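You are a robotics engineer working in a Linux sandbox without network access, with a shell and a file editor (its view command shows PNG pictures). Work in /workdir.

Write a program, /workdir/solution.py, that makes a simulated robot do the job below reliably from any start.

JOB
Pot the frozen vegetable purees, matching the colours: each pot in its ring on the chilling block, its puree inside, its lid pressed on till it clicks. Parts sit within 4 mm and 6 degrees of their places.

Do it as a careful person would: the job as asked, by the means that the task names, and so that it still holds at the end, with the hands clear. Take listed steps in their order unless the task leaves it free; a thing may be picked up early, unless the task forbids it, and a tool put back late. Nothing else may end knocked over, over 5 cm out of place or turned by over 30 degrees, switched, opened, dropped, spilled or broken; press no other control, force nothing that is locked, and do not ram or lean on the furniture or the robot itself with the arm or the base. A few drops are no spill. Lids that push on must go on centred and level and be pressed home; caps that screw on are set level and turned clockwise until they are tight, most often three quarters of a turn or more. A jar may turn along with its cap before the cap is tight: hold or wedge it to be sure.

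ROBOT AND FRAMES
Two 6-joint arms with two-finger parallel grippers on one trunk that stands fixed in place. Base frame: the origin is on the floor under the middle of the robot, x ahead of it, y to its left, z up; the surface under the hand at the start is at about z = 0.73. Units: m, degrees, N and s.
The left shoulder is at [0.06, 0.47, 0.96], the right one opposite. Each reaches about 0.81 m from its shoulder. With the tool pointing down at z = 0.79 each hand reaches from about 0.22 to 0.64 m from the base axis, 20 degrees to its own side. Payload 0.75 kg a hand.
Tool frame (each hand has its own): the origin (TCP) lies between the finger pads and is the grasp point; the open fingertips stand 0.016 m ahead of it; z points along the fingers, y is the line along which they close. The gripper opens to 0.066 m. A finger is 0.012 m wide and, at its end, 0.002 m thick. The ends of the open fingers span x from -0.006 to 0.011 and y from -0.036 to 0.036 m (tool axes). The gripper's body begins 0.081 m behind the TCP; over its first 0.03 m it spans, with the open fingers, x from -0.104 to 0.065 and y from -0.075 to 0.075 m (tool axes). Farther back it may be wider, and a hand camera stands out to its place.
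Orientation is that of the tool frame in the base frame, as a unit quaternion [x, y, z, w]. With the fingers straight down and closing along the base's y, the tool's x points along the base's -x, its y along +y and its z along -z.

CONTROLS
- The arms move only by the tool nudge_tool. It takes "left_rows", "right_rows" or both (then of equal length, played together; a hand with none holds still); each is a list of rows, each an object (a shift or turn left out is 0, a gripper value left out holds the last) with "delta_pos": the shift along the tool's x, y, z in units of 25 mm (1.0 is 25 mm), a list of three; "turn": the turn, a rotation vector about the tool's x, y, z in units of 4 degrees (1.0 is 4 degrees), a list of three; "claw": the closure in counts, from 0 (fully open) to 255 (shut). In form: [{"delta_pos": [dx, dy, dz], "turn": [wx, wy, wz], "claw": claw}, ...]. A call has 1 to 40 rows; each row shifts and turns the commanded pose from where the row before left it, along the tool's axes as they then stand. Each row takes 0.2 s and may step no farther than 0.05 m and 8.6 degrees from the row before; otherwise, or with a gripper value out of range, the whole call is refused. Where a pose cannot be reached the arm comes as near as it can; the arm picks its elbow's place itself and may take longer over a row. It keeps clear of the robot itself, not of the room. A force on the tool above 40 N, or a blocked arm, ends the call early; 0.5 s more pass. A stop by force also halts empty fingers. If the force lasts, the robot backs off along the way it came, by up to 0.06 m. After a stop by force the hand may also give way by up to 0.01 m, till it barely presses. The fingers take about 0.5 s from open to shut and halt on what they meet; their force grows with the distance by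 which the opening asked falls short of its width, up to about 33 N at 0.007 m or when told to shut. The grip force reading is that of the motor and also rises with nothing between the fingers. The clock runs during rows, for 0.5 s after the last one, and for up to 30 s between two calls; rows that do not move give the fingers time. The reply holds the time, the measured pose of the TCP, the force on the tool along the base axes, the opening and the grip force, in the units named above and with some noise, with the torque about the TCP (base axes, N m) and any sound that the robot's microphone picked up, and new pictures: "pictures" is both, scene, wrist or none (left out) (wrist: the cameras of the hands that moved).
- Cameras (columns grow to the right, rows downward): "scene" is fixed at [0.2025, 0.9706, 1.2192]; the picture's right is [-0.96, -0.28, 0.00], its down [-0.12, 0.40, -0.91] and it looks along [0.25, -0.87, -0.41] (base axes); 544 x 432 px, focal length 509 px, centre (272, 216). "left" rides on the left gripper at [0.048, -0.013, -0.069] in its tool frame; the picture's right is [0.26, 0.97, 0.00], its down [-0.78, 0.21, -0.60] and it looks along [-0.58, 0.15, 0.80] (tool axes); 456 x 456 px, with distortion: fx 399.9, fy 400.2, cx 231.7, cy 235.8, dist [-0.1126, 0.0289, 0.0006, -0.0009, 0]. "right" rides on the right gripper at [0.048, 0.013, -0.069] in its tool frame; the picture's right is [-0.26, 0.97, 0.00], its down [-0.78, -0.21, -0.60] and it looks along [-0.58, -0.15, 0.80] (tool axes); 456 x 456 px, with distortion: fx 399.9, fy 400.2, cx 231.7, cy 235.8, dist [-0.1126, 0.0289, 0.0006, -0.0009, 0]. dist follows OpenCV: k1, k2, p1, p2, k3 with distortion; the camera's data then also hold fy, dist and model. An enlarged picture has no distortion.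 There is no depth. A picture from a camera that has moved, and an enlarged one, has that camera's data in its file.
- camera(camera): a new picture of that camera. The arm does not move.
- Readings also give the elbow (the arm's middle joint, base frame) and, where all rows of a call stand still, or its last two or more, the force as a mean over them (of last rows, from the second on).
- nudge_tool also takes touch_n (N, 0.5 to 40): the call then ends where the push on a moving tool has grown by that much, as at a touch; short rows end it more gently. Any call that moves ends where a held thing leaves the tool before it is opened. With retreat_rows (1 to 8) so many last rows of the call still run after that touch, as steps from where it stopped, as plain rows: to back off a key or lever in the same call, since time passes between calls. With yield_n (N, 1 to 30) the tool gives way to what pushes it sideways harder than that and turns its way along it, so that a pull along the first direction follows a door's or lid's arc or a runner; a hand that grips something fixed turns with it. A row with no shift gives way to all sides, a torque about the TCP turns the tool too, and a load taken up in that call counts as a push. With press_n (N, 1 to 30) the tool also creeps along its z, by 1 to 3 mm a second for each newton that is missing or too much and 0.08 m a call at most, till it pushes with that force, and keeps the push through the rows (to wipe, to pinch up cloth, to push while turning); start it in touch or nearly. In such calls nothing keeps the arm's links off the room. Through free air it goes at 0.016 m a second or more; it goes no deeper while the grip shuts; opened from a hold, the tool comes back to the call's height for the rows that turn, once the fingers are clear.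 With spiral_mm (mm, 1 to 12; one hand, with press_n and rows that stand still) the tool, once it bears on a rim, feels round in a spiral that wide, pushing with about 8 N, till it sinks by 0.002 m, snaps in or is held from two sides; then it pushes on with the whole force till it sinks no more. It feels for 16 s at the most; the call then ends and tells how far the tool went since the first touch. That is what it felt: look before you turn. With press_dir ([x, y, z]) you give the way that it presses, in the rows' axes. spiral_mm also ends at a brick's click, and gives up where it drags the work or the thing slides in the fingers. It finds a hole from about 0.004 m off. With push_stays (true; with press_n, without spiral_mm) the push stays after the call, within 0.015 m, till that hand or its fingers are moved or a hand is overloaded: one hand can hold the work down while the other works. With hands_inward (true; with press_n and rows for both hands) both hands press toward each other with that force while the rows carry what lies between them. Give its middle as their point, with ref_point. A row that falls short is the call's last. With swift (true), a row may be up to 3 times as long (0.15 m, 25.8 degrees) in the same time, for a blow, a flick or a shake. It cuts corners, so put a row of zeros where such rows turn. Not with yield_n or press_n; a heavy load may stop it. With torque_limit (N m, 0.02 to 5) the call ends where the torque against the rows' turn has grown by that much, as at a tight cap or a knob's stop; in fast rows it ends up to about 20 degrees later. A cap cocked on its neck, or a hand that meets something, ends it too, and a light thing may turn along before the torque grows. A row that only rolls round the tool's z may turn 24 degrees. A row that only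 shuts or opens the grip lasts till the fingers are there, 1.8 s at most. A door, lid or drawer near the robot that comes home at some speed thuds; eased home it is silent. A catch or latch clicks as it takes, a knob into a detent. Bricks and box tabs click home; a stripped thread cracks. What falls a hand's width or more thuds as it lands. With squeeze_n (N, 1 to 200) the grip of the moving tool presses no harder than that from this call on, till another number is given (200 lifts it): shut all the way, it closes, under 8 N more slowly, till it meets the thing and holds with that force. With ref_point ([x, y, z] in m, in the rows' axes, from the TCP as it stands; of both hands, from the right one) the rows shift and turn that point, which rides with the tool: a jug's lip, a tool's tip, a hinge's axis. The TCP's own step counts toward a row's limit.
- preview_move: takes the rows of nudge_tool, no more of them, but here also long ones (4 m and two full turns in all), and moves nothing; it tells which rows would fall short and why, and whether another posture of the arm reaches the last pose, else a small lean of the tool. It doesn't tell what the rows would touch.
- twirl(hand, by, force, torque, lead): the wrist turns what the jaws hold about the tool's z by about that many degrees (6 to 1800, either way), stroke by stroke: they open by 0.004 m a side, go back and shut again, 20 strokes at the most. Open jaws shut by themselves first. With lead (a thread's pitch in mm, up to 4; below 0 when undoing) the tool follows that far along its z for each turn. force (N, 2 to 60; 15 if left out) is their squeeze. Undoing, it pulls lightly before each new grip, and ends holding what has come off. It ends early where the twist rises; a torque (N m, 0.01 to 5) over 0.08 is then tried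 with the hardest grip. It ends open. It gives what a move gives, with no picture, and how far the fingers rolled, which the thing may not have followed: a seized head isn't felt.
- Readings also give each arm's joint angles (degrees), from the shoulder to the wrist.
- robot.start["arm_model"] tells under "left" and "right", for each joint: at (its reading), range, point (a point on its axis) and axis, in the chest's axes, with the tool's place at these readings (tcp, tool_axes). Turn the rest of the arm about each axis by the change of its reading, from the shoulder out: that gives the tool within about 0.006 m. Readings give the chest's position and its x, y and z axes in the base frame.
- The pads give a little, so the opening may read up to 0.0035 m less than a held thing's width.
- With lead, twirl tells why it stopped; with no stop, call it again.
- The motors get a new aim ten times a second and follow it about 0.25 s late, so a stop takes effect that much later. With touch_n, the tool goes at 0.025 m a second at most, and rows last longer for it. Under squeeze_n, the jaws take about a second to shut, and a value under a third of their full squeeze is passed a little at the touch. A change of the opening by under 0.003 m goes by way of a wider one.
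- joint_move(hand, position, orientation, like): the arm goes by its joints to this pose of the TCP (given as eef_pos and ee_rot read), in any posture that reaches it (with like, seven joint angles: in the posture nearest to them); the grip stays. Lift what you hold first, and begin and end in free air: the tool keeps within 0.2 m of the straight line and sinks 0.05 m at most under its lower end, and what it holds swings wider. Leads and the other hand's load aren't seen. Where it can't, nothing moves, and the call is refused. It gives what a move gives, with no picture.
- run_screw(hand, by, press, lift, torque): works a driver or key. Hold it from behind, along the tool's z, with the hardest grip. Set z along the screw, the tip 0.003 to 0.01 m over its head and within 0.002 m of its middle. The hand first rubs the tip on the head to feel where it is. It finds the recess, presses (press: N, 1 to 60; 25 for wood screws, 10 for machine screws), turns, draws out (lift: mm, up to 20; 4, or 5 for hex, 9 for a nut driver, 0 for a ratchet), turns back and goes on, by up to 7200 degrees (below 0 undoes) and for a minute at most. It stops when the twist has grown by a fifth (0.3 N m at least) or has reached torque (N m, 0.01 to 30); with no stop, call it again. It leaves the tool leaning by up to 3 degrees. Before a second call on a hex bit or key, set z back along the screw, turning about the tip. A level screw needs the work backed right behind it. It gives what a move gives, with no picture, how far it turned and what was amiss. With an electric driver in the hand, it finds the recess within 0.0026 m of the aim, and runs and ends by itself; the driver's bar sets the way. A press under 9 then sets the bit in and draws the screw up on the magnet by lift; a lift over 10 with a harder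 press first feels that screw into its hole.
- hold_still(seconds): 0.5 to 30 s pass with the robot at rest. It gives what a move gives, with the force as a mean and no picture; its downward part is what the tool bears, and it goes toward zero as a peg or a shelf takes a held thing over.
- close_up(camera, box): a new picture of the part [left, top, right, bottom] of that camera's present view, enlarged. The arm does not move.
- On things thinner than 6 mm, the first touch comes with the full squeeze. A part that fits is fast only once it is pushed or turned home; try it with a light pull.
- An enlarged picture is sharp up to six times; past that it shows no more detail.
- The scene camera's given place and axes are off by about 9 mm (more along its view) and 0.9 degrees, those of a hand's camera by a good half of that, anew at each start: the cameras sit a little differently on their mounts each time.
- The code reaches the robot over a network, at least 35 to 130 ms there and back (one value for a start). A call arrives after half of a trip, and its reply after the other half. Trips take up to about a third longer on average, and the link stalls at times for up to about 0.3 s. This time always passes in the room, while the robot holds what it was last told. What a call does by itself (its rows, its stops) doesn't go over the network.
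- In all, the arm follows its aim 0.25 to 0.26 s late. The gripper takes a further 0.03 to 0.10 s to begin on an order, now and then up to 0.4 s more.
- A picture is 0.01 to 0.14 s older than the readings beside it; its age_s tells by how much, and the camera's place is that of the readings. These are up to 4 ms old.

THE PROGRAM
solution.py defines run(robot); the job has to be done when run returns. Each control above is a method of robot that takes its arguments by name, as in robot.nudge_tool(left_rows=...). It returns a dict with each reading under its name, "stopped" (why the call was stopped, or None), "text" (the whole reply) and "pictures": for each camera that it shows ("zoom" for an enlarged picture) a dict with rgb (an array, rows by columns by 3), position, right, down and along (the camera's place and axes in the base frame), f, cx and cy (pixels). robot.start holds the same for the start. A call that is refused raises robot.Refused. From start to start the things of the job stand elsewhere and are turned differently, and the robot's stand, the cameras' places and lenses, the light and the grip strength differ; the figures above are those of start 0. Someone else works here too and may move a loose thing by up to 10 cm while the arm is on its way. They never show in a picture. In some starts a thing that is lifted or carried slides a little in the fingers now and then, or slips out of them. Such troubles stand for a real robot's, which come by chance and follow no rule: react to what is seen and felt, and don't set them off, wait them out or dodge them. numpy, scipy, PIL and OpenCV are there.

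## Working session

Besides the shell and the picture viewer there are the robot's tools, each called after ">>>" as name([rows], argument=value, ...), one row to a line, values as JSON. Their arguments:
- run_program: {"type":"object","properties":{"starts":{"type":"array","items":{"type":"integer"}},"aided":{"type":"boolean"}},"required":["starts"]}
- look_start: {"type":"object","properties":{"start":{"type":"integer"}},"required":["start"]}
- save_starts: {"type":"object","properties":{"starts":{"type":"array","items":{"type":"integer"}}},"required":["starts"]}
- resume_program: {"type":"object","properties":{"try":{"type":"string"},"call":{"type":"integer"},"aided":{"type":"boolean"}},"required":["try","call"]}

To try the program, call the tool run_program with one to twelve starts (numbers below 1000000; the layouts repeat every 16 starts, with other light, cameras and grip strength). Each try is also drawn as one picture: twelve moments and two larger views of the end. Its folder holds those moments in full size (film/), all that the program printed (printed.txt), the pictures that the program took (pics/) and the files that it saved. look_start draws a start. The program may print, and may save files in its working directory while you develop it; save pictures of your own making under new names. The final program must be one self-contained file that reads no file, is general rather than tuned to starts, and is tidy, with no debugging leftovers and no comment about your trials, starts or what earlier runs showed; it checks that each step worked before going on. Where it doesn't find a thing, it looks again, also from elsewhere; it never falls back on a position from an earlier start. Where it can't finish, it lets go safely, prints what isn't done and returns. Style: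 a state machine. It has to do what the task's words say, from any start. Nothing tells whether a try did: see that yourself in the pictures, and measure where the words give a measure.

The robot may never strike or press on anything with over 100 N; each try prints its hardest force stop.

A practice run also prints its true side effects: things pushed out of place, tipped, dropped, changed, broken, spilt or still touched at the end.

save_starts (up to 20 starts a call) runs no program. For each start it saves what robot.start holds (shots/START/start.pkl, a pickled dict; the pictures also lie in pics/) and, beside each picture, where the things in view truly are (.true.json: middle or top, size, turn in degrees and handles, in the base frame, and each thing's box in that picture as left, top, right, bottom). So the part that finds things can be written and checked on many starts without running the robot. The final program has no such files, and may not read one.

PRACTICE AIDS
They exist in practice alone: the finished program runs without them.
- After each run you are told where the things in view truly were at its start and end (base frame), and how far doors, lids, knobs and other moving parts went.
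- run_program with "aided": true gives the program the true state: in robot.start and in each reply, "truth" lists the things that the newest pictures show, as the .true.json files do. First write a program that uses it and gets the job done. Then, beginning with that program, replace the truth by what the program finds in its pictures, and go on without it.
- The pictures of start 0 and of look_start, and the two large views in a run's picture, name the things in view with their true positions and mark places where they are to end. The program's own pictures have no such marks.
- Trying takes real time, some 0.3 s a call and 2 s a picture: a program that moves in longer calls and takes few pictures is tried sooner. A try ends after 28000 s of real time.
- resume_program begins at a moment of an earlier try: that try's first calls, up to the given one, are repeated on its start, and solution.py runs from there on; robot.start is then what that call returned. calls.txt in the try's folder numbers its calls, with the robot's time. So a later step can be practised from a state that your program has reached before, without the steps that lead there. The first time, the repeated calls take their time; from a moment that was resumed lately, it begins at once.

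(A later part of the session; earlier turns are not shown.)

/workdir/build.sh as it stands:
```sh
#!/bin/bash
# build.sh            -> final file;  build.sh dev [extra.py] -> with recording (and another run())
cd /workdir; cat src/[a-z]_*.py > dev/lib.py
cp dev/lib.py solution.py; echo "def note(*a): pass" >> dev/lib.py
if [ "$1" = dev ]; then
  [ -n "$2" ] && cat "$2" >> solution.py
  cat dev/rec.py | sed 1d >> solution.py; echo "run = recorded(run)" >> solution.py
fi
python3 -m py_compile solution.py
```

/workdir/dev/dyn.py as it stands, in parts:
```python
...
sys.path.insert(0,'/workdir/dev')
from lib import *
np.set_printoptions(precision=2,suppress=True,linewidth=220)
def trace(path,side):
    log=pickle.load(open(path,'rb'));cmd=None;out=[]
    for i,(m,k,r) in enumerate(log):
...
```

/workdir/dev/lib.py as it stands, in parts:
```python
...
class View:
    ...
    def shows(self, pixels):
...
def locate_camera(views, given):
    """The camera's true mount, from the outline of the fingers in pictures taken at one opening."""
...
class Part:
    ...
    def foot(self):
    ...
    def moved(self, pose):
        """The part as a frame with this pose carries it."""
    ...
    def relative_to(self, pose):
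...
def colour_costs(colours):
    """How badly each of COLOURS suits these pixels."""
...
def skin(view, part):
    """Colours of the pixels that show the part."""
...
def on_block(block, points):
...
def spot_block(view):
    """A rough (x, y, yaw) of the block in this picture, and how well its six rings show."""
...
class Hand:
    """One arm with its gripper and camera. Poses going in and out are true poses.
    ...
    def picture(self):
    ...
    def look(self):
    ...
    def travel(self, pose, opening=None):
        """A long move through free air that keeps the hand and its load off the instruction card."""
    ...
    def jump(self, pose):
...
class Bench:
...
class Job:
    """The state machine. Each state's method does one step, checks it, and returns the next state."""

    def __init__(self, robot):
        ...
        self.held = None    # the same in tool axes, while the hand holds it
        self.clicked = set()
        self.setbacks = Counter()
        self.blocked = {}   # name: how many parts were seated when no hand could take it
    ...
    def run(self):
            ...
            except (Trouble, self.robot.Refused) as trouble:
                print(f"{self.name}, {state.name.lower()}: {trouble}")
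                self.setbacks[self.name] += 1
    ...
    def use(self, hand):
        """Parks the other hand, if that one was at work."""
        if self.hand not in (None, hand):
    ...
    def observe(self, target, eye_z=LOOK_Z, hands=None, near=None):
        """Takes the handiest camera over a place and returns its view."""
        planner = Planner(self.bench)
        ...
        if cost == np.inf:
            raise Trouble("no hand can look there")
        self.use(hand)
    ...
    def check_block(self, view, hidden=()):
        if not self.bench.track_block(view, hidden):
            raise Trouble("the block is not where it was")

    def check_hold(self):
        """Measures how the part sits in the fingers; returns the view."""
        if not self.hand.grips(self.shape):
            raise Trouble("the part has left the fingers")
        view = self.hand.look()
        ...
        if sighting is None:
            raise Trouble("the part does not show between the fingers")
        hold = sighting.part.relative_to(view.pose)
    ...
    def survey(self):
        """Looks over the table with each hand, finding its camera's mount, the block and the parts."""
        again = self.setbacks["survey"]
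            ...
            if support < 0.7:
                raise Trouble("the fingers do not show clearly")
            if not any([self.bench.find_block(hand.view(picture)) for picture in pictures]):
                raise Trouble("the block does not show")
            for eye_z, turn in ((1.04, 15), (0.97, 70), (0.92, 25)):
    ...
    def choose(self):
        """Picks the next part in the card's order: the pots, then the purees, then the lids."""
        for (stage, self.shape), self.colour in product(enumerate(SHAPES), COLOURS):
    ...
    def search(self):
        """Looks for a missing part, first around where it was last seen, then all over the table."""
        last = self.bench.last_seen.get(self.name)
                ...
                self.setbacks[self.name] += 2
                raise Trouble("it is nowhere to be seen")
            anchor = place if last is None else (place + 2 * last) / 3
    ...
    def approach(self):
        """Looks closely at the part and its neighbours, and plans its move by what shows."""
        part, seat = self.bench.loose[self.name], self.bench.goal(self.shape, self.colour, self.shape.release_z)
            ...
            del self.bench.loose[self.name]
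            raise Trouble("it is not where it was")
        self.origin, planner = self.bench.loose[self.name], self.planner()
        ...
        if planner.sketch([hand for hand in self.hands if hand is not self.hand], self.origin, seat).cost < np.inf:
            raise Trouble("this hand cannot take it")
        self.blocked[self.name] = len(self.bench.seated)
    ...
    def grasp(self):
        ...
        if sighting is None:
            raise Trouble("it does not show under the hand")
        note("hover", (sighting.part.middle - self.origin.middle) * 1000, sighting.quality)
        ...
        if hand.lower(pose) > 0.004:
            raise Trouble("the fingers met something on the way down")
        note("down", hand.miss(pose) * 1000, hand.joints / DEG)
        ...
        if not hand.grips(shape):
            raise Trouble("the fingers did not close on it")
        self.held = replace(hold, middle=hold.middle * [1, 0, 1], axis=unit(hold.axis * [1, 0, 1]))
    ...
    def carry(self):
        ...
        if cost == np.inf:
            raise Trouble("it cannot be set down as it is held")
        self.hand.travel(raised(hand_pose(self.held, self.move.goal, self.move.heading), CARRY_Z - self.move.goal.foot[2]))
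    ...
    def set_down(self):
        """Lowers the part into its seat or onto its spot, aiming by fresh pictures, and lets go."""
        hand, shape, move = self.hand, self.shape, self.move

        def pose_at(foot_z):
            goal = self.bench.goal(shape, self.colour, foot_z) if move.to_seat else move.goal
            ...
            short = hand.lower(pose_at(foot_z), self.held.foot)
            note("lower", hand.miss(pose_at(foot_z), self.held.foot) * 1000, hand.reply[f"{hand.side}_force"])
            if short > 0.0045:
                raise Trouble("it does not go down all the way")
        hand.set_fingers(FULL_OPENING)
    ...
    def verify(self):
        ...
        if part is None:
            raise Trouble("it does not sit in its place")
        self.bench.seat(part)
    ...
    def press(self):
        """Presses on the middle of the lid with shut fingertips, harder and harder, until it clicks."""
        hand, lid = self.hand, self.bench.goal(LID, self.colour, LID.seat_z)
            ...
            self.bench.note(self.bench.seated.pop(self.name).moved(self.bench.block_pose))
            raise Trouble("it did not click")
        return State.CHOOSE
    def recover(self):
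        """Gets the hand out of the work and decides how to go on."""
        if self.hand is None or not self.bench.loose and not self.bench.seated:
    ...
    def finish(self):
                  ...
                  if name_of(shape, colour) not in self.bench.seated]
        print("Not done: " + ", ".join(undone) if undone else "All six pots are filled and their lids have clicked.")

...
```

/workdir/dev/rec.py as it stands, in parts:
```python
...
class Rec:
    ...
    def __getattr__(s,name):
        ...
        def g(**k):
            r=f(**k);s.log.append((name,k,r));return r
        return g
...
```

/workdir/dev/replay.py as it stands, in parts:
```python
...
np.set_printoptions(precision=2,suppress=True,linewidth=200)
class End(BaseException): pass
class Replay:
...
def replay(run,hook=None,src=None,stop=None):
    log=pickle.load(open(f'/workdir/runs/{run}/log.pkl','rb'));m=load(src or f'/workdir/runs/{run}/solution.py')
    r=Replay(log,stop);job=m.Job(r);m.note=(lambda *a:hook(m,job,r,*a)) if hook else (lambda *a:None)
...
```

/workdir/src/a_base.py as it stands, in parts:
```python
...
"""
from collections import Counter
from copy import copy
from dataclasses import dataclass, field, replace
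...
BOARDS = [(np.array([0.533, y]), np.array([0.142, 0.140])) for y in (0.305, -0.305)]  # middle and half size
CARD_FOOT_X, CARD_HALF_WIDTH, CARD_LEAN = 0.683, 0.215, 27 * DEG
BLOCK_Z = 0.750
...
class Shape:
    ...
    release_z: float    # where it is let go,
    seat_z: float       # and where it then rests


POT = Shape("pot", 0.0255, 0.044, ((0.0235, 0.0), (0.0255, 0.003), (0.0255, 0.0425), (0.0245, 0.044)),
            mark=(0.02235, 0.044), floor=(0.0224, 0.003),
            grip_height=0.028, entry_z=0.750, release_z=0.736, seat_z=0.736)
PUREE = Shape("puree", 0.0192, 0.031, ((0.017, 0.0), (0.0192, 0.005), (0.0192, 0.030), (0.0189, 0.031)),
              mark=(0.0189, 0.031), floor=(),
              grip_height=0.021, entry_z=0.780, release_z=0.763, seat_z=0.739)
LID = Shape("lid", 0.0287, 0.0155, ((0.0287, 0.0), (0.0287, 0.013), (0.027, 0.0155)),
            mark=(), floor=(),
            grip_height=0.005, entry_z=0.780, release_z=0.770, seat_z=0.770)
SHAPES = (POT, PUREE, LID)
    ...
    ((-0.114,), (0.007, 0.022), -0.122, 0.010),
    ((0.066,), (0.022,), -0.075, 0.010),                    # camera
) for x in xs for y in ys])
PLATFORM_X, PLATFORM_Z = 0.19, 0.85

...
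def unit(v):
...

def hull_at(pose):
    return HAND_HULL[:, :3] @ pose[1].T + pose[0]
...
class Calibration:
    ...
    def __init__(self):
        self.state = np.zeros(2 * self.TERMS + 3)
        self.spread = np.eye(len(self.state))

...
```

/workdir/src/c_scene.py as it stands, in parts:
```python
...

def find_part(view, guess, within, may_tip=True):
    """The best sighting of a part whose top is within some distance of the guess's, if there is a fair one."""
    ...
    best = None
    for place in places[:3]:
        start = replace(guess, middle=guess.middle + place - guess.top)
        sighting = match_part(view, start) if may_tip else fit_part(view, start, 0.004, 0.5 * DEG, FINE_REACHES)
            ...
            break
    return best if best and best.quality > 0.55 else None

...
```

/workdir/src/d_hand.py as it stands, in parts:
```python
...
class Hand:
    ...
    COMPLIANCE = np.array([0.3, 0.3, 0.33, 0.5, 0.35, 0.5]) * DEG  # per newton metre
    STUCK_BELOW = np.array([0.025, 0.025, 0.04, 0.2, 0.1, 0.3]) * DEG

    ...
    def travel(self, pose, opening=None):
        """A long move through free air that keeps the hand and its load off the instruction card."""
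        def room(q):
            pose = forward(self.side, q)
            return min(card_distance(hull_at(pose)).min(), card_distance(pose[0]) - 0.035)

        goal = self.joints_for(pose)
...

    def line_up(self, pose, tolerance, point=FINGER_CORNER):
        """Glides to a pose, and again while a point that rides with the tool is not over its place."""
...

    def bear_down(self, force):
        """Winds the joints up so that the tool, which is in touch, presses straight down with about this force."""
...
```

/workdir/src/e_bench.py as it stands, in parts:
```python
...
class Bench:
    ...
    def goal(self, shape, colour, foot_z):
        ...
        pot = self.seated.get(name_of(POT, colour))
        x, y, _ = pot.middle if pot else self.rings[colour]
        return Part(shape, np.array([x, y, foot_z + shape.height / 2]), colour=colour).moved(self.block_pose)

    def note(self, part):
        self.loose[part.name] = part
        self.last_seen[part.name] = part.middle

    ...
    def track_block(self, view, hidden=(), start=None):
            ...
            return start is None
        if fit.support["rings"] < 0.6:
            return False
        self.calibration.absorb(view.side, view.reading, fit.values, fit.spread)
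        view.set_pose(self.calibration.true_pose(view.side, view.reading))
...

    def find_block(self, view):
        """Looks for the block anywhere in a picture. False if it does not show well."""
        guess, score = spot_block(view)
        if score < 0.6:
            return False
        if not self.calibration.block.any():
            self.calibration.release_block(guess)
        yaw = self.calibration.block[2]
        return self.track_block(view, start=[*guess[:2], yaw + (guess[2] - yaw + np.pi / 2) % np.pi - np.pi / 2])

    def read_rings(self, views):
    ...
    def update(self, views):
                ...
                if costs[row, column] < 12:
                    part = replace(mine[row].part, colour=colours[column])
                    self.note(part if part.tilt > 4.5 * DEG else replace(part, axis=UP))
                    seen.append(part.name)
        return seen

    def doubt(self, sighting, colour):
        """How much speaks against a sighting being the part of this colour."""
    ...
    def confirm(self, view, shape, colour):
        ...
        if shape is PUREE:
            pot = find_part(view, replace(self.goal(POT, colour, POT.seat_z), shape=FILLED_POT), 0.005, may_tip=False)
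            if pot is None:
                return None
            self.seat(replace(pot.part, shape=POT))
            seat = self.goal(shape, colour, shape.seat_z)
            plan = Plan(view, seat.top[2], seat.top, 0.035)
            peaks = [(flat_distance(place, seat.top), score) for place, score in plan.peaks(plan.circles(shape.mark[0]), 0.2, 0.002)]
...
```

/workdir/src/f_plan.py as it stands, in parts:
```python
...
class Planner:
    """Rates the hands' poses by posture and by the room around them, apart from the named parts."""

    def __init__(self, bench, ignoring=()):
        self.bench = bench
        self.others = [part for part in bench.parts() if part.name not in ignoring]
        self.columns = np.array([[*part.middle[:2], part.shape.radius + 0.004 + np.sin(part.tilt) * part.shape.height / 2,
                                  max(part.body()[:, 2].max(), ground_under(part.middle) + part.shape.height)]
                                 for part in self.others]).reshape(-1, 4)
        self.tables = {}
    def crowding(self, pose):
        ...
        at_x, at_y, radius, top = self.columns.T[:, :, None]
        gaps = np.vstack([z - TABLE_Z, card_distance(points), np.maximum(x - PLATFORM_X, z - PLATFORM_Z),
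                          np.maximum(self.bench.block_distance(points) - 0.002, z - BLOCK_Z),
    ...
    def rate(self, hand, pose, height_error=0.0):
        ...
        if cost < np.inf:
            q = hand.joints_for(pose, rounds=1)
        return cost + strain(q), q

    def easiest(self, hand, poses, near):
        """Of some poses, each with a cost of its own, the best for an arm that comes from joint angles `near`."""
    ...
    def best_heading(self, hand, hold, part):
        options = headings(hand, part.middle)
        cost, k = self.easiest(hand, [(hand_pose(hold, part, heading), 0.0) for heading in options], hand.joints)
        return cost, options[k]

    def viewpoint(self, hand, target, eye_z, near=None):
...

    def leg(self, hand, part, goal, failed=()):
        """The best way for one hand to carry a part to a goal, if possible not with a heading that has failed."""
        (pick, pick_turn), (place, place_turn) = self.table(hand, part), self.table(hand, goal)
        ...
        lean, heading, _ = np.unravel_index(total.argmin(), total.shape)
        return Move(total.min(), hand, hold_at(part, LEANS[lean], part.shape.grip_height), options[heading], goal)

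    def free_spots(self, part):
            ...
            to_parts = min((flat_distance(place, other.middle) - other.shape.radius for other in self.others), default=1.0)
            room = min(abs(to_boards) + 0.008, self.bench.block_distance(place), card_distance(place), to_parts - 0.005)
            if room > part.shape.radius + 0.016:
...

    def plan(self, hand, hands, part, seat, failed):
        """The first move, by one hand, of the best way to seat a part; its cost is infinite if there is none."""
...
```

View /workdir/v/bad.png

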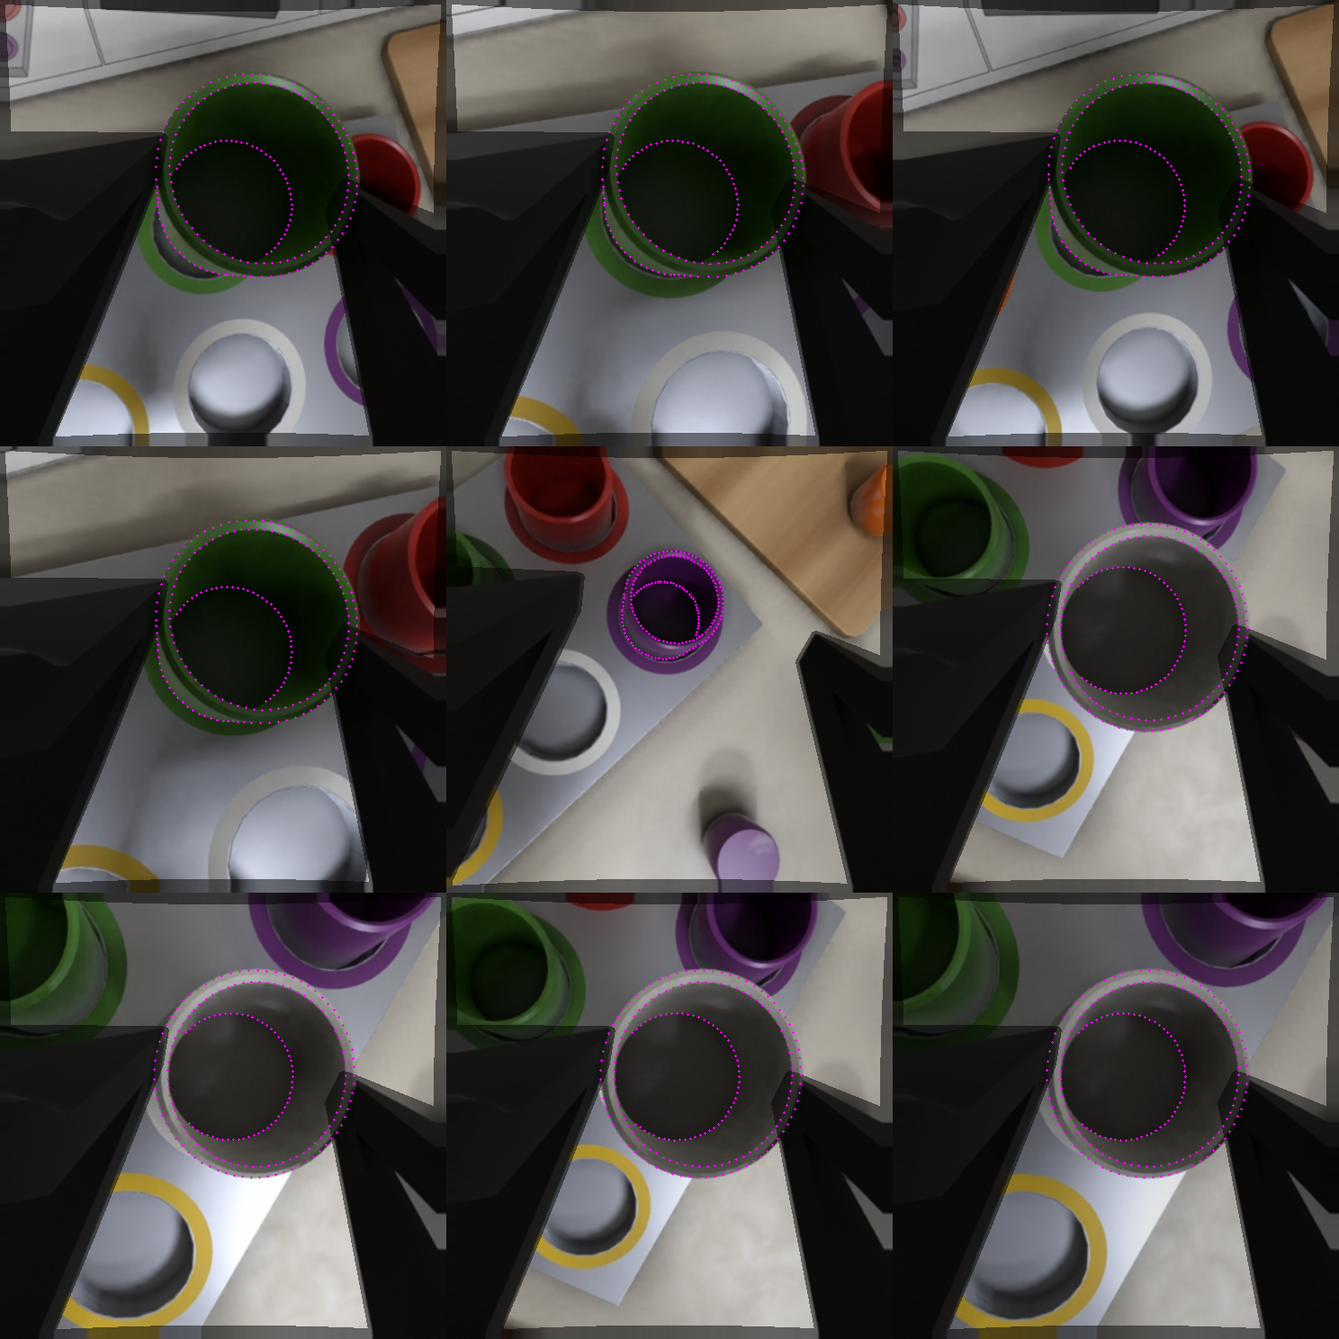

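```bash
cd /workdir && python3 - <<'E'
import re
def sub(path,old,new,count=1):
    s=open(path).read()
    assert s.count(old)>=1,(path,old)
    open(path,'w').write(s.replace(old,new,count))
A='src/a_base.py'
sub(A,"CARD_FOOT_X, CARD_HALF_WIDTH","WALL_Y = -0.632\nCARD_FOOT_X, CARD_HALF_WIDTH")
sub(A,"""    ((0.066,), (0.022,), -0.075, 0.010),                    # camera
""","""    ((0.066,), (0.022,), -0.075, 0.010),                    # camera
    ((-0.045, 0.045), (0.035,), -0.200, 0.010),             # wrist
""")
sub(A,'''def hull_at(pose):''','''def wall_distance(points):
    return points[..., 1] - WALL_Y


def hull_at(pose):''')

C='src/c_scene.py'
sub(C,'''def find_part(view, guess, within, may_tip=True):''','''def find_part(view, guess, within, may_tip=True, least=0.5):''')
sub(C,'''    for place in places[:3]:
''','''    for place in [*places[:3], guess.top]:
''')
sub(C,"best.quality > 0.55 else","best.quality > least else")

D='src/d_hand.py'
sub(D,'''    STUCK_BELOW =''','''    TAKE_UP = np.array([0.6, 0.35, 0.0, 0.15, 0.15, 0.0]) * DEG  # the most friction that one inch takes up
    STUCK_BELOW =''')
sub(D,'''keeps the hand and its load off the instruction card."""''','''keeps the hand and its load off the instruction card and the wall."""''')
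sub(D,'''            return min(card_distance(hull_at(pose)).min(), card_distance(pose[0]) - 0.035)
''','''            hull = hull_at(pose)
            return min(card_distance(hull).min(), card_distance(pose[0]) - 0.035, wall_distance(hull).min() + 0.015)
''')
s=open(D).read()
a=s.index("    def line_up(");b=s.index("    def bear_down(")
s=s[:a]+'''    def inch(self, miss):
        """Takes back a small miss with the joints that unsettle the arm least; it can sink, but not rise."""
        q, command = self.joints, inverse(self.side, self.command)
        sinks = miss[2] > 0.002
        share = np.array([1.0, sinks, 0.0, 0.5, 1.5, 0.0])
        turn = -0.8 * share * (np.linalg.pinv(jacobian(self.side, q)[:2 + sinks] * share, 0.03) @ miss[:2 + sinks])
        way, size = np.sign(turn) * (np.abs(turn) > self.STUCK_BELOW / 2), np.abs(turn)
        wanted = way * (q + turn - np.where(way > 0, *self.band(q)) - command)
        self.send(self.rows_through([command + way * np.clip(wanted, 0.6 * size, size + self.TAKE_UP)]) + [{}])

    def line_up(self, pose, tolerance, point=FINGER_CORNER, leeway=0.0035):
        """Brings a point that rides with the tool over its place, and within `leeway` of its height."""
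        for step in range(20):
            miss = self.miss(pose, point)
            if np.linalg.norm(miss[:2]) < tolerance * (1 + max(step - 7, 0) / 12) and abs(miss[2]) < leeway:
                note("  steps", step)
                return
            if miss[2] < -leeway or miss[2] > 0.012 or np.linalg.norm(miss[:2]) > 0.006 or step % 8 == 7:
                self.glide(raised(pose, leeway), 0.012)
            else:
                self.inch(miss)
        raise Trouble("the hand would not line up")

    def lower(self, pose, point=FINGER_CORNER):
        """Goes gently down to a pose that something may keep it from; returns how far above it the hand stays."""
        if self.miss(pose, point)[2] > 0.014:
            self.glide(raised(pose, 0.002), 0.008, learn=False)
        for _ in range(4):
            miss = self.miss(pose, point)
            if miss[2] < 0.0025 and np.linalg.norm(miss[:2]) < 0.0035:
                break
            self.inch(miss)
        return self.miss(pose, point)[2]

'''+s[b:]
open(D,'w').write(s)

F='src/f_plan.py'
sub(F,'''    """Rates the hands' poses by posture and by the room around them, apart from the named parts."""

    def __init__(self, bench, ignoring=()):
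        self.bench = bench
''','''    """Rates the hands' poses by posture and by the room around them, apart from the named parts.

    Poses like the shunned ones, at which something has gone wrong, cost extra.
    """

    def __init__(self, bench, ignoring=(), shunned=()):
        self.bench, self.shunned = bench, shunned
''')
sub(F,"gaps = np.vstack([z - TABLE_Z, card_distance(points), np.maximum(x - PLATFORM_X, z - PLATFORM_Z),","gaps = np.vstack([z - TABLE_Z, card_distance(points), wall_distance(points), np.maximum(x - PLATFORM_X, z - PLATFORM_Z),")
sub(F,'''            q = hand.joints_for(pose, rounds=1)
''','''            q = hand.joints_for(pose, rounds=1)
            cost += sum(2.0 for position, tool in self.shunned
                        if np.linalg.norm(position - pose[0]) < 0.08 and np.trace(tool.T @ pose[1]) > 2.85)
''')
sub(F,'''    def leg(self, hand, part, goal, failed=()):
        """The best way for one hand to carry a part to a goal, if possible not with a heading that has failed."""''','''    def leg(self, hand, part, goal):
        """The best way for one hand to carry a part to a goal."""''')
sub(F,'''        options = headings(hand, part.middle)
        for side, heading in failed:
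            pick = pick + 2.0 * (side == hand.side) * (np.cos(options - heading) > 0.9)
''','')
sub(F,"part.shape.grip_height), options[heading], goal)","part.shape.grip_height), headings(hand, part.middle)[heading], goal)")
sub(F,"room = min(abs(to_boards) + 0.008,","room = min(abs(to_boards) - 0.004,")
s=open(F).read()
a=s.index("    def plan(")
s=s[:a]+'''    def plan(self, hand, hands, part, seat, directly=True):
        """The first move, by one hand, of the best way to seat a part; its cost is infinite if there is none."""
        best = self.leg(hand, part, seat) if directly else Move(np.inf)
        to_beat = best.cost
        for spot in self.free_spots(part) if to_beat > 6 else ():
            first = self.leg(hand, part, spot)
            if 4 + first.cost < to_beat:
                total = 4 + first.cost + min(self.leg(second, spot, seat).cost for second in hands)
                if total < to_beat:
                    best, to_beat = replace(first, to_seat=False), total
        return best
'''
open(F,'w').write(s)
E
cat dev/t_plan.py
```

```text
from off import *
class O: truth={}
o=Off('/workdir/runs/008_start1/log.pkl');H=list(o.H.values())
for s in range(16):
    T=true_parts(O,s);t=time.time()
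    for f in glob.glob(f'/workdir/shots/{s}/pics/*.true.json'):
        j=json.load(open(f))
        for x in (j if isinstance(j,list) else j.get('things',[])):
            if 'block' in x['name']: blk=x
    b=Bench(o.cal);o.cal.state[-3:]=blk['centre'][0],blk['centre'][1],blk['yaw']*DEG
    b.rings=dict(zip(['red','green','orange','purple','white','yellow'],RING_CENTRES))
    for p in T: b.note(p)
    out=[]
    for sh,c in product(SHAPES,COLOURS):
        n=name_of(sh,c);txt=n[0]+sh.name[:2];worst=0
        for it in range(3 if n in b.loose else 0):
            P=Planner(b,(n,name_of(POT,c)));seat=b.goal(sh,c,sh.release_z)
            m=P.plan(P.sketch(H,b.loose[n],seat).hand,H,b.loose[n],seat,())
            txt+=' %s%.1f/%d'%(m.hand.side[0],m.cost,round(angle_between(m.hold.axis,-UP)/DEG));worst=max(worst,m.cost)
            if m.to_seat or m.cost==np.inf: break
            b.note(m.goal);txt+='>'
        b.seat(b.goal(sh,c,sh.seat_z))
        if worst>4 or '>' in txt: out.append(txt)
    print(s,'%.0fs'%(time.time()-t),np.round(o.cal.block,2),' | '.join(out))
```

```bash
cd /workdir && python3 - <<'E'
def sub(path,old,new,count=1):
    s=open(path).read()
    assert s.count(old)>=1,(path,old)
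    open(path,'w').write(s.replace(old,new,count))
B='src/e_bench.py'
sub(B,'''        x, y, _ = pot.middle if pot else self.rings[colour]
        return Part(shape, np.array([x, y, foot_z + shape.height / 2]), colour=colour).moved(self.block_pose)
''','''        x, y, _ = pot.middle if pot else self.rings[colour]
        z = foot_z + (np.clip(pot.foot[2] - POT.seat_z, -0.002, 0.002) if pot else 0.0)
        return Part(shape, np.array([x, y, z + shape.height / 2]), colour=colour).moved(self.block_pose)
''')
sub(B,'''        if fit.support["rings"] < 0.6:
            return False
''','''        surprise = (fit.values - expected) @ np.linalg.solve(spread, fit.values - expected)
        note("  block", fit.seen["rings"], fit.support["rings"], surprise)
        if fit.support["rings"] < 0.6 or surprise > 150:
            return False
''')
sub(B,'''    def find_block(self, view):
        """Looks for the block anywhere in a picture. False if it does not show well."""
        guess, score = spot_block(view)
        if score < 0.6:
            return False
        if not self.calibration.block.any():
            self.calibration.release_block(guess)
        yaw = self.calibration.block[2]
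        return self.track_block(view, start=[*guess[:2], yaw + (guess[2] - yaw + np.pi / 2) % np.pi - np.pi / 2])
''','''    def find_block(self, view, anew, least=0.6):
        """Looks for the block anywhere in a picture. False if it does not show well."""
        guess, score = spot_block(view)
        if score < least:
            return False
        yaw = self.calibration.block[2]
        guess[2] = yaw + (guess[2] - yaw + np.pi / 2) % np.pi - np.pi / 2
        if anew:
            self.calibration.release_block(guess)
        return self.track_block(view, start=guess)
''')
sub(B,'''    def doubt(self''','''    def refind(self, view, guess, within):
        """Notes a loose part afresh if it shows near the guess, in its colour."""
        sighting = find_part(view, guess, within, least=0.62)
        if sighting is None:
            return False
        colours = skin(view, sighting.part)
        if len(colours) < 30 or colour_costs(colours)[COLOURS.index(guess.colour)] > 6:
            return False
        self.note(sighting.part)
        return True

    def doubt(self''')
sub(B,'''                    part = replace(mine[row].part, colour=colours[column])
                    self.note(part if part.tilt > 4.5 * DEG else replace(part, axis=UP))
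''','''                    part = replace(mine[row].part, colour=colours[column])
                    self.note(part)
''')
sub(B,'''        self.loose[part.name] = part
''','''        self.loose[part.name] = part if part.tilt > 4.5 * DEG else replace(part, axis=UP)
''')
sub(B,'''FILLED_POT), 0.005, may_tip=False)''','''FILLED_POT), 0.005,
                            may_tip=False, least=0.45)''')
sub(B,'''            self.seat(replace(pot.part, shape=POT))
''','''            self.seat(replace(pot.part, shape=POT))
            note("  pot again", pot.part.middle, pot.quality)
''')
A='src/a_base.py'
sub(A,'''        self.state = np.zeros(2 * self.TERMS + 3)
''','''        self.forget()

    def forget(self):
        self.state = np.zeros(2 * self.TERMS + 3)
''')
sub(A,"grip_height=0.005, entry_z=0.780, release_z=0.770, seat_z=0.770)","grip_height=0.005, entry_z=0.780, release_z=0.784, seat_z=0.770)")
E
cat > src/g_job.py <<'E'


# ---------------------------------------------------------------- the job

class State(Enum):
    SURVEY = auto()
    CHOOSE = auto()
    SEARCH = auto()
    APPROACH = auto()
    GRASP = auto()
    CARRY = auto()
    SET_DOWN = auto()
    VERIFY = auto()
    PRESS = auto()
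    RECOVER = auto()
    FIND_BLOCK = auto()
    INSPECT = auto()
    DONE = auto()


class OutOfSight(Trouble):
    """No hand can take its camera to a place."""


# Places of the hand for looking over the table: distance from the shoulder and outward bearing in degrees.
SURVEY_STATIONS = ((0.34, 12), (0.58, 7), (0.62, -3), (0.62, -18), (0.62, -38), (0.62, -62), (0.34, -20))
SEARCH_PLACES = [np.array([x, y, BOARD_Z]) for x in (0.27, 0.43, 0.59, 0.74) for y in np.arange(-0.54, 0.55, 0.18)
                 if card_distance(np.array([x, y, TABLE_Z])) > 0]
CARRY_Z = 0.812    # of a carried part's underside
LOOK_Z = 0.96      # of the camera for a close look
MOST_SETBACKS = 9  # for any one part


class Job:
    """The state machine. Each state's method does one step, checks it, and returns the next state."""

    def __init__(self, robot):
        self.robot = robot
        self.calibration = Calibration()
        self.bench = Bench(self.calibration)
        self.hands = [Hand(robot, side, self.calibration) for side in SHOULDERS]
        self.hand = None    # the one at work; the other is parked
        self.shape, self.colour = None, None  # of the part in work
        self.move = None
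        self.origin = None  # the part in work as it stood
        self.held = None    # the same in tool axes, while the hand holds it
        self.snags = 0      # setbacks since it was taken
        self.block_misses = 0
        self.clicked = set()
        self.nudged = set()  # colours of the pots that may have shifted since they were measured
        self.setbacks = Counter()
        self.blocked = {}    # name: how many parts were seated when no hand could take it
        self.shunned = defaultdict(list)  # name: poses of the hand at which something went wrong

    @property
    def name(self):
        return name_of(self.shape, self.colour) if self.shape else "survey"

    def run(self):
        state = State.SURVEY
        while state is not State.DONE and sum(self.setbacks.values()) < 8 * MOST_SETBACKS:
            try:
                state = getattr(self, state.name.lower())()
            except (Trouble, self.robot.Refused) as trouble:
                print(f"{self.name}, {state.name.lower()}: {trouble}")
                self.setbacks[self.name] += 1
                state = State.RECOVER
        self.finish()

    # ---- helpers

    def planner(self):
        return Planner(self.bench, (self.name, name_of(POT, self.colour)), self.shunned[self.name])

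    @staticmethod
    def station(hand, distance, azimuth, z=1.06):
        angle = azimuth * DEG * hand.outward
        position = SHOULDERS[hand.side] * [1, 1, 0] + [distance * np.cos(angle), distance * np.sin(angle), z]
        return position, leaning(angle + 20 * DEG * hand.outward, 34 * DEG)

    def use(self, hand):
        """Parks the other hand, if that one was at work."""
        if self.hand not in (None, hand):
            self.hand.travel(self.station(self.hand, *SURVEY_STATIONS[0]))
        self.hand = hand

    def observe(self, target, eye_z=LOOK_Z, hands=None, near=None):
        """Takes the handiest camera over a place and returns its view."""
        planner = Planner(self.bench, shunned=self.shunned[self.name])
        options = [(*planner.viewpoint(hand, target, eye_z, near), hand) for hand in hands or self.hands]
        cost, pose, hand = min(options, key=lambda option: option[0] + 3 * (option[2] is not self.hand))
        if cost == np.inf:
            raise OutOfSight("no hand can look there")
        self.use(hand)
        hand.travel(pose, None if self.held else FULL_OPENING)
        return hand.look()

    def check_block(self, view, hidden=()):
        self.block_misses = 0 if self.bench.track_block(view, hidden) else self.block_misses + 1
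        if self.block_misses:
            raise Trouble("the block is not where it was")

    def check_hold(self):
        """Measures how the part sits in the fingers; returns the view."""
        if not self.hand.grips(self.shape):
            raise Trouble("the part has left the fingers")
        view = self.hand.look()
        sighting = find_part(view, self.held.moved(view.pose), 0.015, may_tip=self.shape is POT, least=0.45)
        if sighting is None:
            raise Trouble("the part does not show between the fingers")
        hold = sighting.part.relative_to(view.pose)
        note("  hold", (hold.middle - self.held.middle) * 1000, angle_between(hold.axis, self.held.axis) / DEG, sighting.quality)
        self.held = hold if self.shape is POT else replace(hold, axis=self.held.axis)
        return view

    def let_go(self):
        """Lowers what the hand holds until it rests on something, and opens the fingers."""
        hand = self.hand
        lowest = raised(hand.pose, TABLE_Z - self.held.moved(hand.pose).foot[2])
        for gap in np.r_[hand.miss(lowest)[2] - 0.01:0:-0.01, 0]:
            if hand.lower(raised(lowest, gap)) > 0.005:
                break
        self.release()

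    def release(self):
        self.bench.last_seen[self.name], self.held = self.held.moved(self.hand.pose).middle, None
        self.hand.set_fingers(FULL_OPENING)
        self.hand.glide(raised(self.hand.pose, 0.06))

    # ---- states

    def survey(self):
        """Looks over the table with each hand, finding its camera's mount, the block and the parts."""
        again = self.setbacks["survey"]
        self.calibration.forget()
        for hand in self.hands:
            hand.jump(self.station(hand, *SURVEY_STATIONS[0]))
        self.hand, shots = None, []
        for hand in self.hands:
            self.use(hand)
            pictures = []
            for distance, azimuth in SURVEY_STATIONS:
                hand.travel(self.station(hand, distance - 0.02 * again, azimuth - 5 * again), FULL_OPENING)
                pictures.append(hand.picture())
            hand.mount, support = locate_camera([hand.view(picture) for picture in pictures], hand.given_mount)
            if support < 0.7:
                raise Trouble("the fingers do not show clearly")
            if not any([self.bench.find_block(hand.view(picture), not self.calibration.block.any()) for picture in pictures]):
                raise Trouble("the block does not show")
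            for eye_z, turn in ((1.04, 15), (0.97, 70), (0.92, 25)):
                middle = on_block(self.calibration.block, np.zeros(3))
                near = inverse(hand.side, (middle, leaning(bearing(hand.side, middle) + turn * DEG * hand.outward, 0.7)))
                hand.travel(Planner(self.bench).viewpoint(hand, middle, eye_z, near)[1])
                pictures.append(hand.picture())
                self.check_block(hand.view(pictures[-1]))
            shots += [(hand, picture) for picture in pictures]
        views = [hand.view(picture) for hand, picture in shots]
        self.bench.read_rings(views)
        self.bench.update(views)
        note("survey", self.calibration.block, len(self.bench.loose))
        return State.CHOOSE

    def choose(self):
        """Picks the next part in the card's order: the pots, then the purees, then the lids."""
        for (stage, self.shape), self.colour in product(enumerate(SHAPES), COLOURS):
            ready = stage == 0 or name_of(SHAPES[stage - 1], self.colour) in self.bench.seated
            waits = self.blocked.get(self.name) == len(self.bench.seated) or self.setbacks[self.name] >= MOST_SETBACKS
            if ready and not waits and self.name not in self.bench.seated:
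                return State.APPROACH if self.name in self.bench.loose else State.SEARCH
        return State.INSPECT

    def search(self):
        """Looks for a missing part, first around where it was last seen, then all over the table."""
        last = self.bench.last_seen.get(self.name)
        places = list(SEARCH_PLACES)
        place = places.pop(0) if last is None else np.r_[last[:2], BOARD_Z]
        while True:
            with suppress(OutOfSight):
                if self.name in self.bench.update([self.observe(place, 1.06 - 0.03 * (self.setbacks[self.name] % 3))]):
                    return State.CHOOSE
            if not places:
                self.setbacks[self.name] += 3
                raise Trouble("it is nowhere to be seen")
            anchor = place if last is None else (place + 2 * last) / 3
            place = places.pop(int(np.argmin([flat_distance(other, anchor) for other in places])))

    def approach(self):
        """Looks closely at the part and its neighbours, and plans its move by what shows."""
        part = self.bench.loose[self.name]
        on_pot = self.shape is LID and self.bench.block_distance(part.middle) < 0
        if self.shape is LID and self.colour in self.nudged and not on_pot:
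            self.nudged.remove(self.colour)
            self.bench.confirm(self.look_at_seat(PUREE), PUREE, self.colour)
        seat = self.bench.goal(self.shape, self.colour, self.shape.release_z)
        idea = self.planner().sketch(self.hands, part, seat)
        if idea.cost < np.inf:
            view = self.observe(part.top, hands=[idea.hand], near=idea.hand.joints_for(hand_pose(idea.hold, part, idea.heading)))
        else:
            view = self.observe(part.top)
        if self.name not in self.bench.update([view]) and not self.bench.refind(view, part, 0.015):
            del self.bench.loose[self.name]
            raise Trouble("it is not where it was")
        self.origin, planner = self.bench.loose[self.name], self.planner()
        self.move = planner.plan(self.hand, self.hands, self.origin, seat, directly=not on_pot)
        if self.move.cost < np.inf:
            note("plan", self.name, self.origin.middle, (self.origin.middle - part.middle) * 1000, "tilt", self.origin.tilt / DEG, self.hand.side, self.move.cost,
                 "lean", angle_between(self.move.hold.axis, -UP) / DEG, self.move.heading / DEG, self.move.to_seat or self.move.goal.middle)
            return State.GRASP
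        if planner.sketch([hand for hand in self.hands if hand is not self.hand], self.origin, seat).cost < np.inf:
            raise Trouble("this hand cannot take it")
        self.blocked[self.name] = len(self.bench.seated)
        note("!!! blocked", self.name, self.origin.middle)
        return State.CHOOSE

    def grasp(self):
        hand, move, shape = self.hand, self.move, self.shape
        hand.travel(raised(hand_pose(move.hold, self.origin, move.heading), 0.06, self.origin.axis))
        sighting = find_part(hand.look(), self.origin, 0.012, may_tip=False)
        if sighting is None:
            raise Trouble("it does not show under the hand")
        note("  hover", (sighting.part.middle - self.origin.middle) * 1000, sighting.quality)
        self.origin = sighting.part
        pose = hand_pose(move.hold, self.origin, move.heading)
        hand.line_up(raised(pose, shape.height - shape.grip_height + 0.008, self.origin.axis), 0.002)
        if hand.lower(pose) > 0.004:
            raise Trouble("the fingers met something on the way down")
        note("  down", hand.miss(pose) * 1000, hand.joints / DEG)
        hold = self.origin.relative_to(hand.pose)
        hand.set_fingers(0.0)
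        if not hand.grips(shape):
            raise Trouble("the fingers did not close on it")
        self.held, self.snags = replace(hold, middle=hold.middle * [1, 0, 1], axis=unit(hold.axis * [1, 0, 1])), 0
        del self.bench.loose[self.name]
        hand.glide(raised(pose, max(CARRY_Z - self.origin.foot[2], 0.03)))
        self.check_hold()
        return State.CARRY

    def carry(self):
        if self.move.to_seat:
            self.move.goal = self.bench.goal(self.shape, self.colour, self.shape.release_z)
        cost, self.move.heading = self.planner().best_heading(self.hand, self.held, self.move.goal)
        if cost == np.inf:
            raise Trouble("it cannot be set down as it is held")
        self.hand.travel(raised(hand_pose(self.held, self.move.goal, self.move.heading), CARRY_Z - self.move.goal.foot[2]))
        return State.SET_DOWN

    def set_down(self):
        """Lowers the part into its seat or onto its spot, aiming by fresh pictures, and lets go.

        A lid is let go just over the rim, so that the arm's scatter cannot cock it.
        """
        hand, shape, move = self.hand, self.shape, self.move

        def pose_at(foot_z):
            goal = self.bench.goal(shape, self.colour, foot_z) if move.to_seat else move.goal
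            return raised(hand_pose(self.held, goal, move.heading), 0.0 if move.to_seat else foot_z - goal.foot[2])

        def aim():
            view = self.check_hold()
            if move.to_seat:
                self.check_block(view, [self.held.moved(view.pose)])

        entry_z, release_z = (shape.entry_z, shape.release_z) if move.to_seat else (move.goal.foot[2],) * 2
        self.calibration.loosen_block()
        aim()
        hand.glide(pose_at(entry_z + 0.012))
        aim()
        hand.heard = ""
        hand.line_up(pose_at(entry_z + 0.004), shape.tolerance if move.to_seat else 0.003, self.held.foot)
        note("lined", hand.miss(pose_at(entry_z + 0.004), self.held.foot) * 1000, hand.joints / DEG)
        for foot_z in sorted({max(entry_z - 0.007, release_z), release_z}, reverse=True) if release_z <= entry_z else ():
            short = hand.lower(pose_at(foot_z), self.held.foot)
            note("lower", hand.miss(pose_at(foot_z), self.held.foot) * 1000, hand.reply[f"{hand.side}_force"])
            if short > (0.0045 if move.to_seat else 0.015):
                raise Trouble("it does not go down all the way")
        if not move.to_seat:
            self.bench.note(move.goal)
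        self.release()
        return State.VERIFY if move.to_seat else State.CHOOSE

    def look_at_seat(self, shape):
        seat = self.bench.goal(shape, self.colour, shape.seat_z)
        view = self.observe(seat.top)
        self.check_block(view, [seat])
        return view

    def verify(self):
        """Checks by a slanting look, or by two, that the part sits where it belongs."""
        for _ in range(2):
            view = self.look_at_seat(self.shape)
            part = self.bench.confirm(view, self.shape, self.colour)
            if part is not None:
                self.bench.seat(part)
                return State.PRESS if self.shape is LID else State.CHOOSE
            self.shunned[self.name].append(self.hand.pose)
        self.nudged.add(self.colour)
        self.bench.refind(view, self.bench.goal(self.shape, self.colour, self.shape.entry_z - 0.005), 0.03)
        raise Trouble("it does not sit in its place")

    def press(self):
        """Presses on the middle of the lid with shut fingertips, harder and harder, until it clicks."""
        hand, lid = self.hand, self.bench.goal(LID, self.colour, LID.seat_z)
        self.bench.note(self.bench.seated.pop(self.name).moved(self.bench.block_pose))
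        self.nudged.add(self.colour)
        poses = [(hand_pose(hold_at(lid, lean, LID.height + 0.001), lid, heading), lean / (20 * DEG))
                 for lean, heading in product(LEANS, headings(hand, lid.middle))]
        pose = poses[self.planner().easiest(hand, poses, hand.joints)[1]][0]
        hand.travel(raised(pose, 0.04), 0.0)
        hand.line_up(raised(pose, 0.007), 0.002)
        hand.lower(raised(pose, -0.002))
        for force in (14, 20, 26, 31, 35):
            hand.bear_down(force)
            note("press", force, hand.miss(pose) * 1000, hand.reply[f"{hand.side}_force"], hand.heard)
            if "snap" in hand.heard:
                self.bench.seat(lid)
                break
        hand.glide(raised(pose, 0.06))
        if self.name not in self.bench.seated:
            raise Trouble("it did not click")
        return State.CHOOSE

    def recover(self):
        """Gets the hand out of the work and decides how to go on."""
        if self.shape is None:
            return State.SURVEY if self.setbacks["survey"] < 5 else State.DONE
        hand, self.snags = self.hand, self.snags + 1
        self.shunned[self.name].append(hand.pose)
        if self.held is not None and not hand.grips(self.shape):
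            self.held, self.bench.last_seen[self.name] = None, hand.pose[0]
        if self.held is not None and self.snags > 6:
            self.let_go()
        hand.glide(raised(hand.pose, max(0.86 - hand.pose[0][2], 0.01)), opening=None if self.held else FULL_OPENING)
        hand.jump(raised(hand.pose, 0.01))
        if self.block_misses > 1:
            return State.FIND_BLOCK
        if self.held is None:
            return State.CHOOSE
        if self.snags > 3:
            self.move = replace(self.move, goal=self.origin, to_seat=False)
        return State.CARRY

    def find_block(self):
        """Looks for the block from high above, first where it stood and then around that place."""
        middle = on_block(self.calibration.block, np.zeros(3))
        for place in middle + np.vstack([np.zeros(3), circle(0.07, count=5)]):
            with suppress(OutOfSight):
                if self.bench.find_block(self.observe(place, 1.08, [self.hand]), anew=True, least=0.4):
                    self.block_misses = 0
                    return State.CARRY if self.held else State.CHOOSE
        raise Trouble("the block does not show")

    def inspect(self):
        """Looks once more at each lid, and strikes off any that three looks do not show in its place."""
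        self.shape, view = LID, None
        for self.colour in COLOURS:
            looks = 0
            while self.name in self.bench.seated and not (view and self.bench.confirm(view, LID, self.colour)):
                if looks == 3:
                    del self.bench.seated[self.name]
                    self.setbacks[self.name] = MOST_SETBACKS
                    break
                view, looks = self.look_at_seat(LID), looks + 1
                self.shunned[self.name].append(self.hand.pose)
        return State.DONE

    def finish(self):
        """Lets go of anything held, parks the hand and tells what is not done."""
        with suppress(Trouble, self.robot.Refused):
            if self.held:
                self.let_go()
        with suppress(Trouble, self.robot.Refused):
            self.use(None)
        undone = [name_of(shape, colour) for shape, colour in product(SHAPES, COLOURS)
                  if name_of(shape, colour) not in self.bench.seated]
        print("Not done: " + ", ".join(undone) if undone else "All six pots are filled and their lids have clicked.")


def run(robot):
    Job(robot).run()
E
python3 - <<'E'
def sub(path,old,new,count=1):
    s=open(path).read()
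    assert s.count(old)>=1,(path,old)
    open(path,'w').write(s.replace(old,new,count))
A='src/a_base.py'
sub(A,"from collections import Counter\n","from collections import Counter, defaultdict\nfrom contextlib import suppress\n")
sub(A,"    seat_z: float       # and where it then rests\n","    seat_z: float       # and where it then rests\n    tolerance: float    # how far off its seat it may be when it enters\n")
sub(A,"release_z=0.736, seat_z=0.736)","release_z=0.736, seat_z=0.736, tolerance=0.0011)")
sub(A,"release_z=0.763, seat_z=0.739)","release_z=0.763, seat_z=0.739, tolerance=0.0015)")
sub(A,"release_z=0.784, seat_z=0.770)","release_z=0.784, seat_z=0.770, tolerance=0.0007)")
sub('src/g_job.py',"        self.clicked = set()\n","")
sub('dev/t_plan.py',"b.loose[n],seat,())","b.loose[n],seat)")
s=open('dev/rec.py').read()
s=s.replace("            r=f(**k);s.log.append((name,k,r));return r","""            try: r=f(**k)
            except s.Refused as e: s.log.append((name,k,str(e)));raise
            s.log.append((name,k,r));return r""")
open('dev/rec.py','w').write(s)
E
./build.sh dev; cd dev; time python3 t_plan.py
```

```text
0 40s [ 0.53  0.   -1.57] rpo l0.0/26> r0.0/26 | gpo l6.8/44 | rpu l0.0/26> r0.0/26 | oli r1.3/22> l0.4/26
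1 27s [ 0.53  0.   -1.57] rpo l0.0/26> r0.1/26 | oli r0.8/22> l0.4/26
2 33s [ 0.56  0.02 -1.54] rpo l0.0/26> r0.2/30 | rpu l0.0/26> r0.2/30 | oli r1.1/22> l0.4/26
3 27s [ 0.52  0.01 -1.41] rpu l0.0/26> r0.0/26 | oli r0.9/22> l0.4/22
4 36s [ 0.55 -0.01 -1.68] rpo l0.0/26> r0.0/26 | rpu l0.0/26> r0.0/26 | opu r0.0/26> l0.1/30 | oli r0.9/22> l0.6/30
5 31s [ 0.55  0.01 -1.69] rpo l0.0/26> r0.0/26 | rpu l0.0/26> r0.1/26 | oli r0.8/22> l0.6/30
6 16s [ 0.48 -0.    0.  ] ppo l0.2/26> r0.2/30
7 21s [ 0.51  0.01 -1.64] rpu l4.0/42 | opu r0.0/26> l0.0/26 | oli r4.8/40> l0.5/26
8 18s [ 0.45 -0.    1.73] ypo l2.6/42> r0.2/26 | gli r8.4/40
9 35s [ 0.57  0.01 -1.55] rpo l0.1/26> r0.3/34 | rpu l0.0/26> r0.2/34 | opu r0.0/26> l0.1/30 | gli r4.4/44 | oli r0.9/22> l0.6/30
10 40s [ 0.53  0.   -1.57] rpo l0.0/26> r0.1/26 | rpu l0.0/26> r0.1/26 | opu r0.0/26> l0.0/26 | oli r0.8/22> l0.4/26
11 13s [ 0.38  0.02 -0.02] 
12 19s [ 0.55  0.02 -1.64] opu r0.0/26> l0.0/26 | oli r2.0/38> l0.5/26
13 11s [ 0.46 -0.02  0.19] 
14 23s [ 0.54  0.   -1.61] rpu l0.0/26> r0.0/26 | opu r0.1/26> l0.0/26 | oli r0.8/22> l0.4/26
15 14s [ 0.39 -0.02  3.07] rli r5.9/40
real	6m46.258s
user	6m45.721s
sys	0m0.233s
```

```bash
cd /workdir && ./build.sh dev && wc -l solution.py && tail -3 solution.py && python3 -m pyflakes dev/lib.py 2>&1 | head
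```

```text
1714 solution.py
    open('notes.txt','a').write('[%d] '%(len(REC[0].log)-1)+' '.join(map(f,a))+'\n')
REC=[]
run = recorded(run)
python3.13: No module named pyflakes
```

```bash
cd /workdir && cat > dev/rec.py <<'E'
"""development only: records every call of a try"""
import pickle, traceback, time
class Rec:
    def __init__(s,robot):
        s._r=robot;s.start=robot.start;s.Refused=robot.Refused;s.n=-1;s.file=open('log.pkl','wb');s.add('start',{},robot.start)
    def add(s,*e): s.n+=1;pickle.dump(e,s.file);s.file.flush()
    def __getattr__(s,name):
        f=getattr(s._r,name)
        def g(**k):
            try: r=f(**k)
            except s.Refused as e: s.add(name,k,str(e));raise
            s.add(name,k,r);return r
        return g
def recorded(fn):
    def run(robot):
        import builtins
        r=Rec(robot);REC[:]=[r];t=time.time();pr=builtins.print
        builtins.print=lambda *a,**k:note("!!!",*a)
        try: fn(r)
        finally:
            builtins.print=pr
            print([l for l in open('notes.txt') if '!!!' in l][-1].strip(),'| real %.0f s, cpu %.0f s'%(time.time()-t,time.process_time()))
    return run
def note(*a):
    f=lambda x:(np.array2string(x,precision=3 if np.abs(x).max(initial=0)<1 else 1,suppress_small=True,max_line_width=200).replace('\n','') if isinstance(x,np.ndarray) else '%.2f'%x if isinstance(x,float) else str(x))
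    open('notes.txt','a').write('[%d] '%REC[0].n+' '.join(map(f,a))+'\n')
REC=[]
E
cat > dev/logs.py <<'E'
import pickle
def load_log(path):
    out=[]
    with open(path,'rb') as f:
        while True:
            try: e=pickle.load(f)
            except (EOFError,pickle.UnpicklingError): return out
            if isinstance(e,list): return e
            out.append(e)
E
cd dev && sed -i "s/pickle.load(open(path,'rb'))/load_log(path)/" off.py dyn.py && sed -i "s/^from lib import \*/from lib import *\nfrom logs import load_log/" off.py dyn.py && sed -i "s/log=pickle.load(open(f'\/workdir\/runs\/{run}\/log.pkl','rb'))/log=load_log(f'\/workdir\/runs\/{run}\/log.pkl')/; s/^class End/from logs import load_log\nclass End/" replay.py && cd .. && ./build.sh dev && grep -n load_log dev/*.py | wc -l
```

```text
7
```

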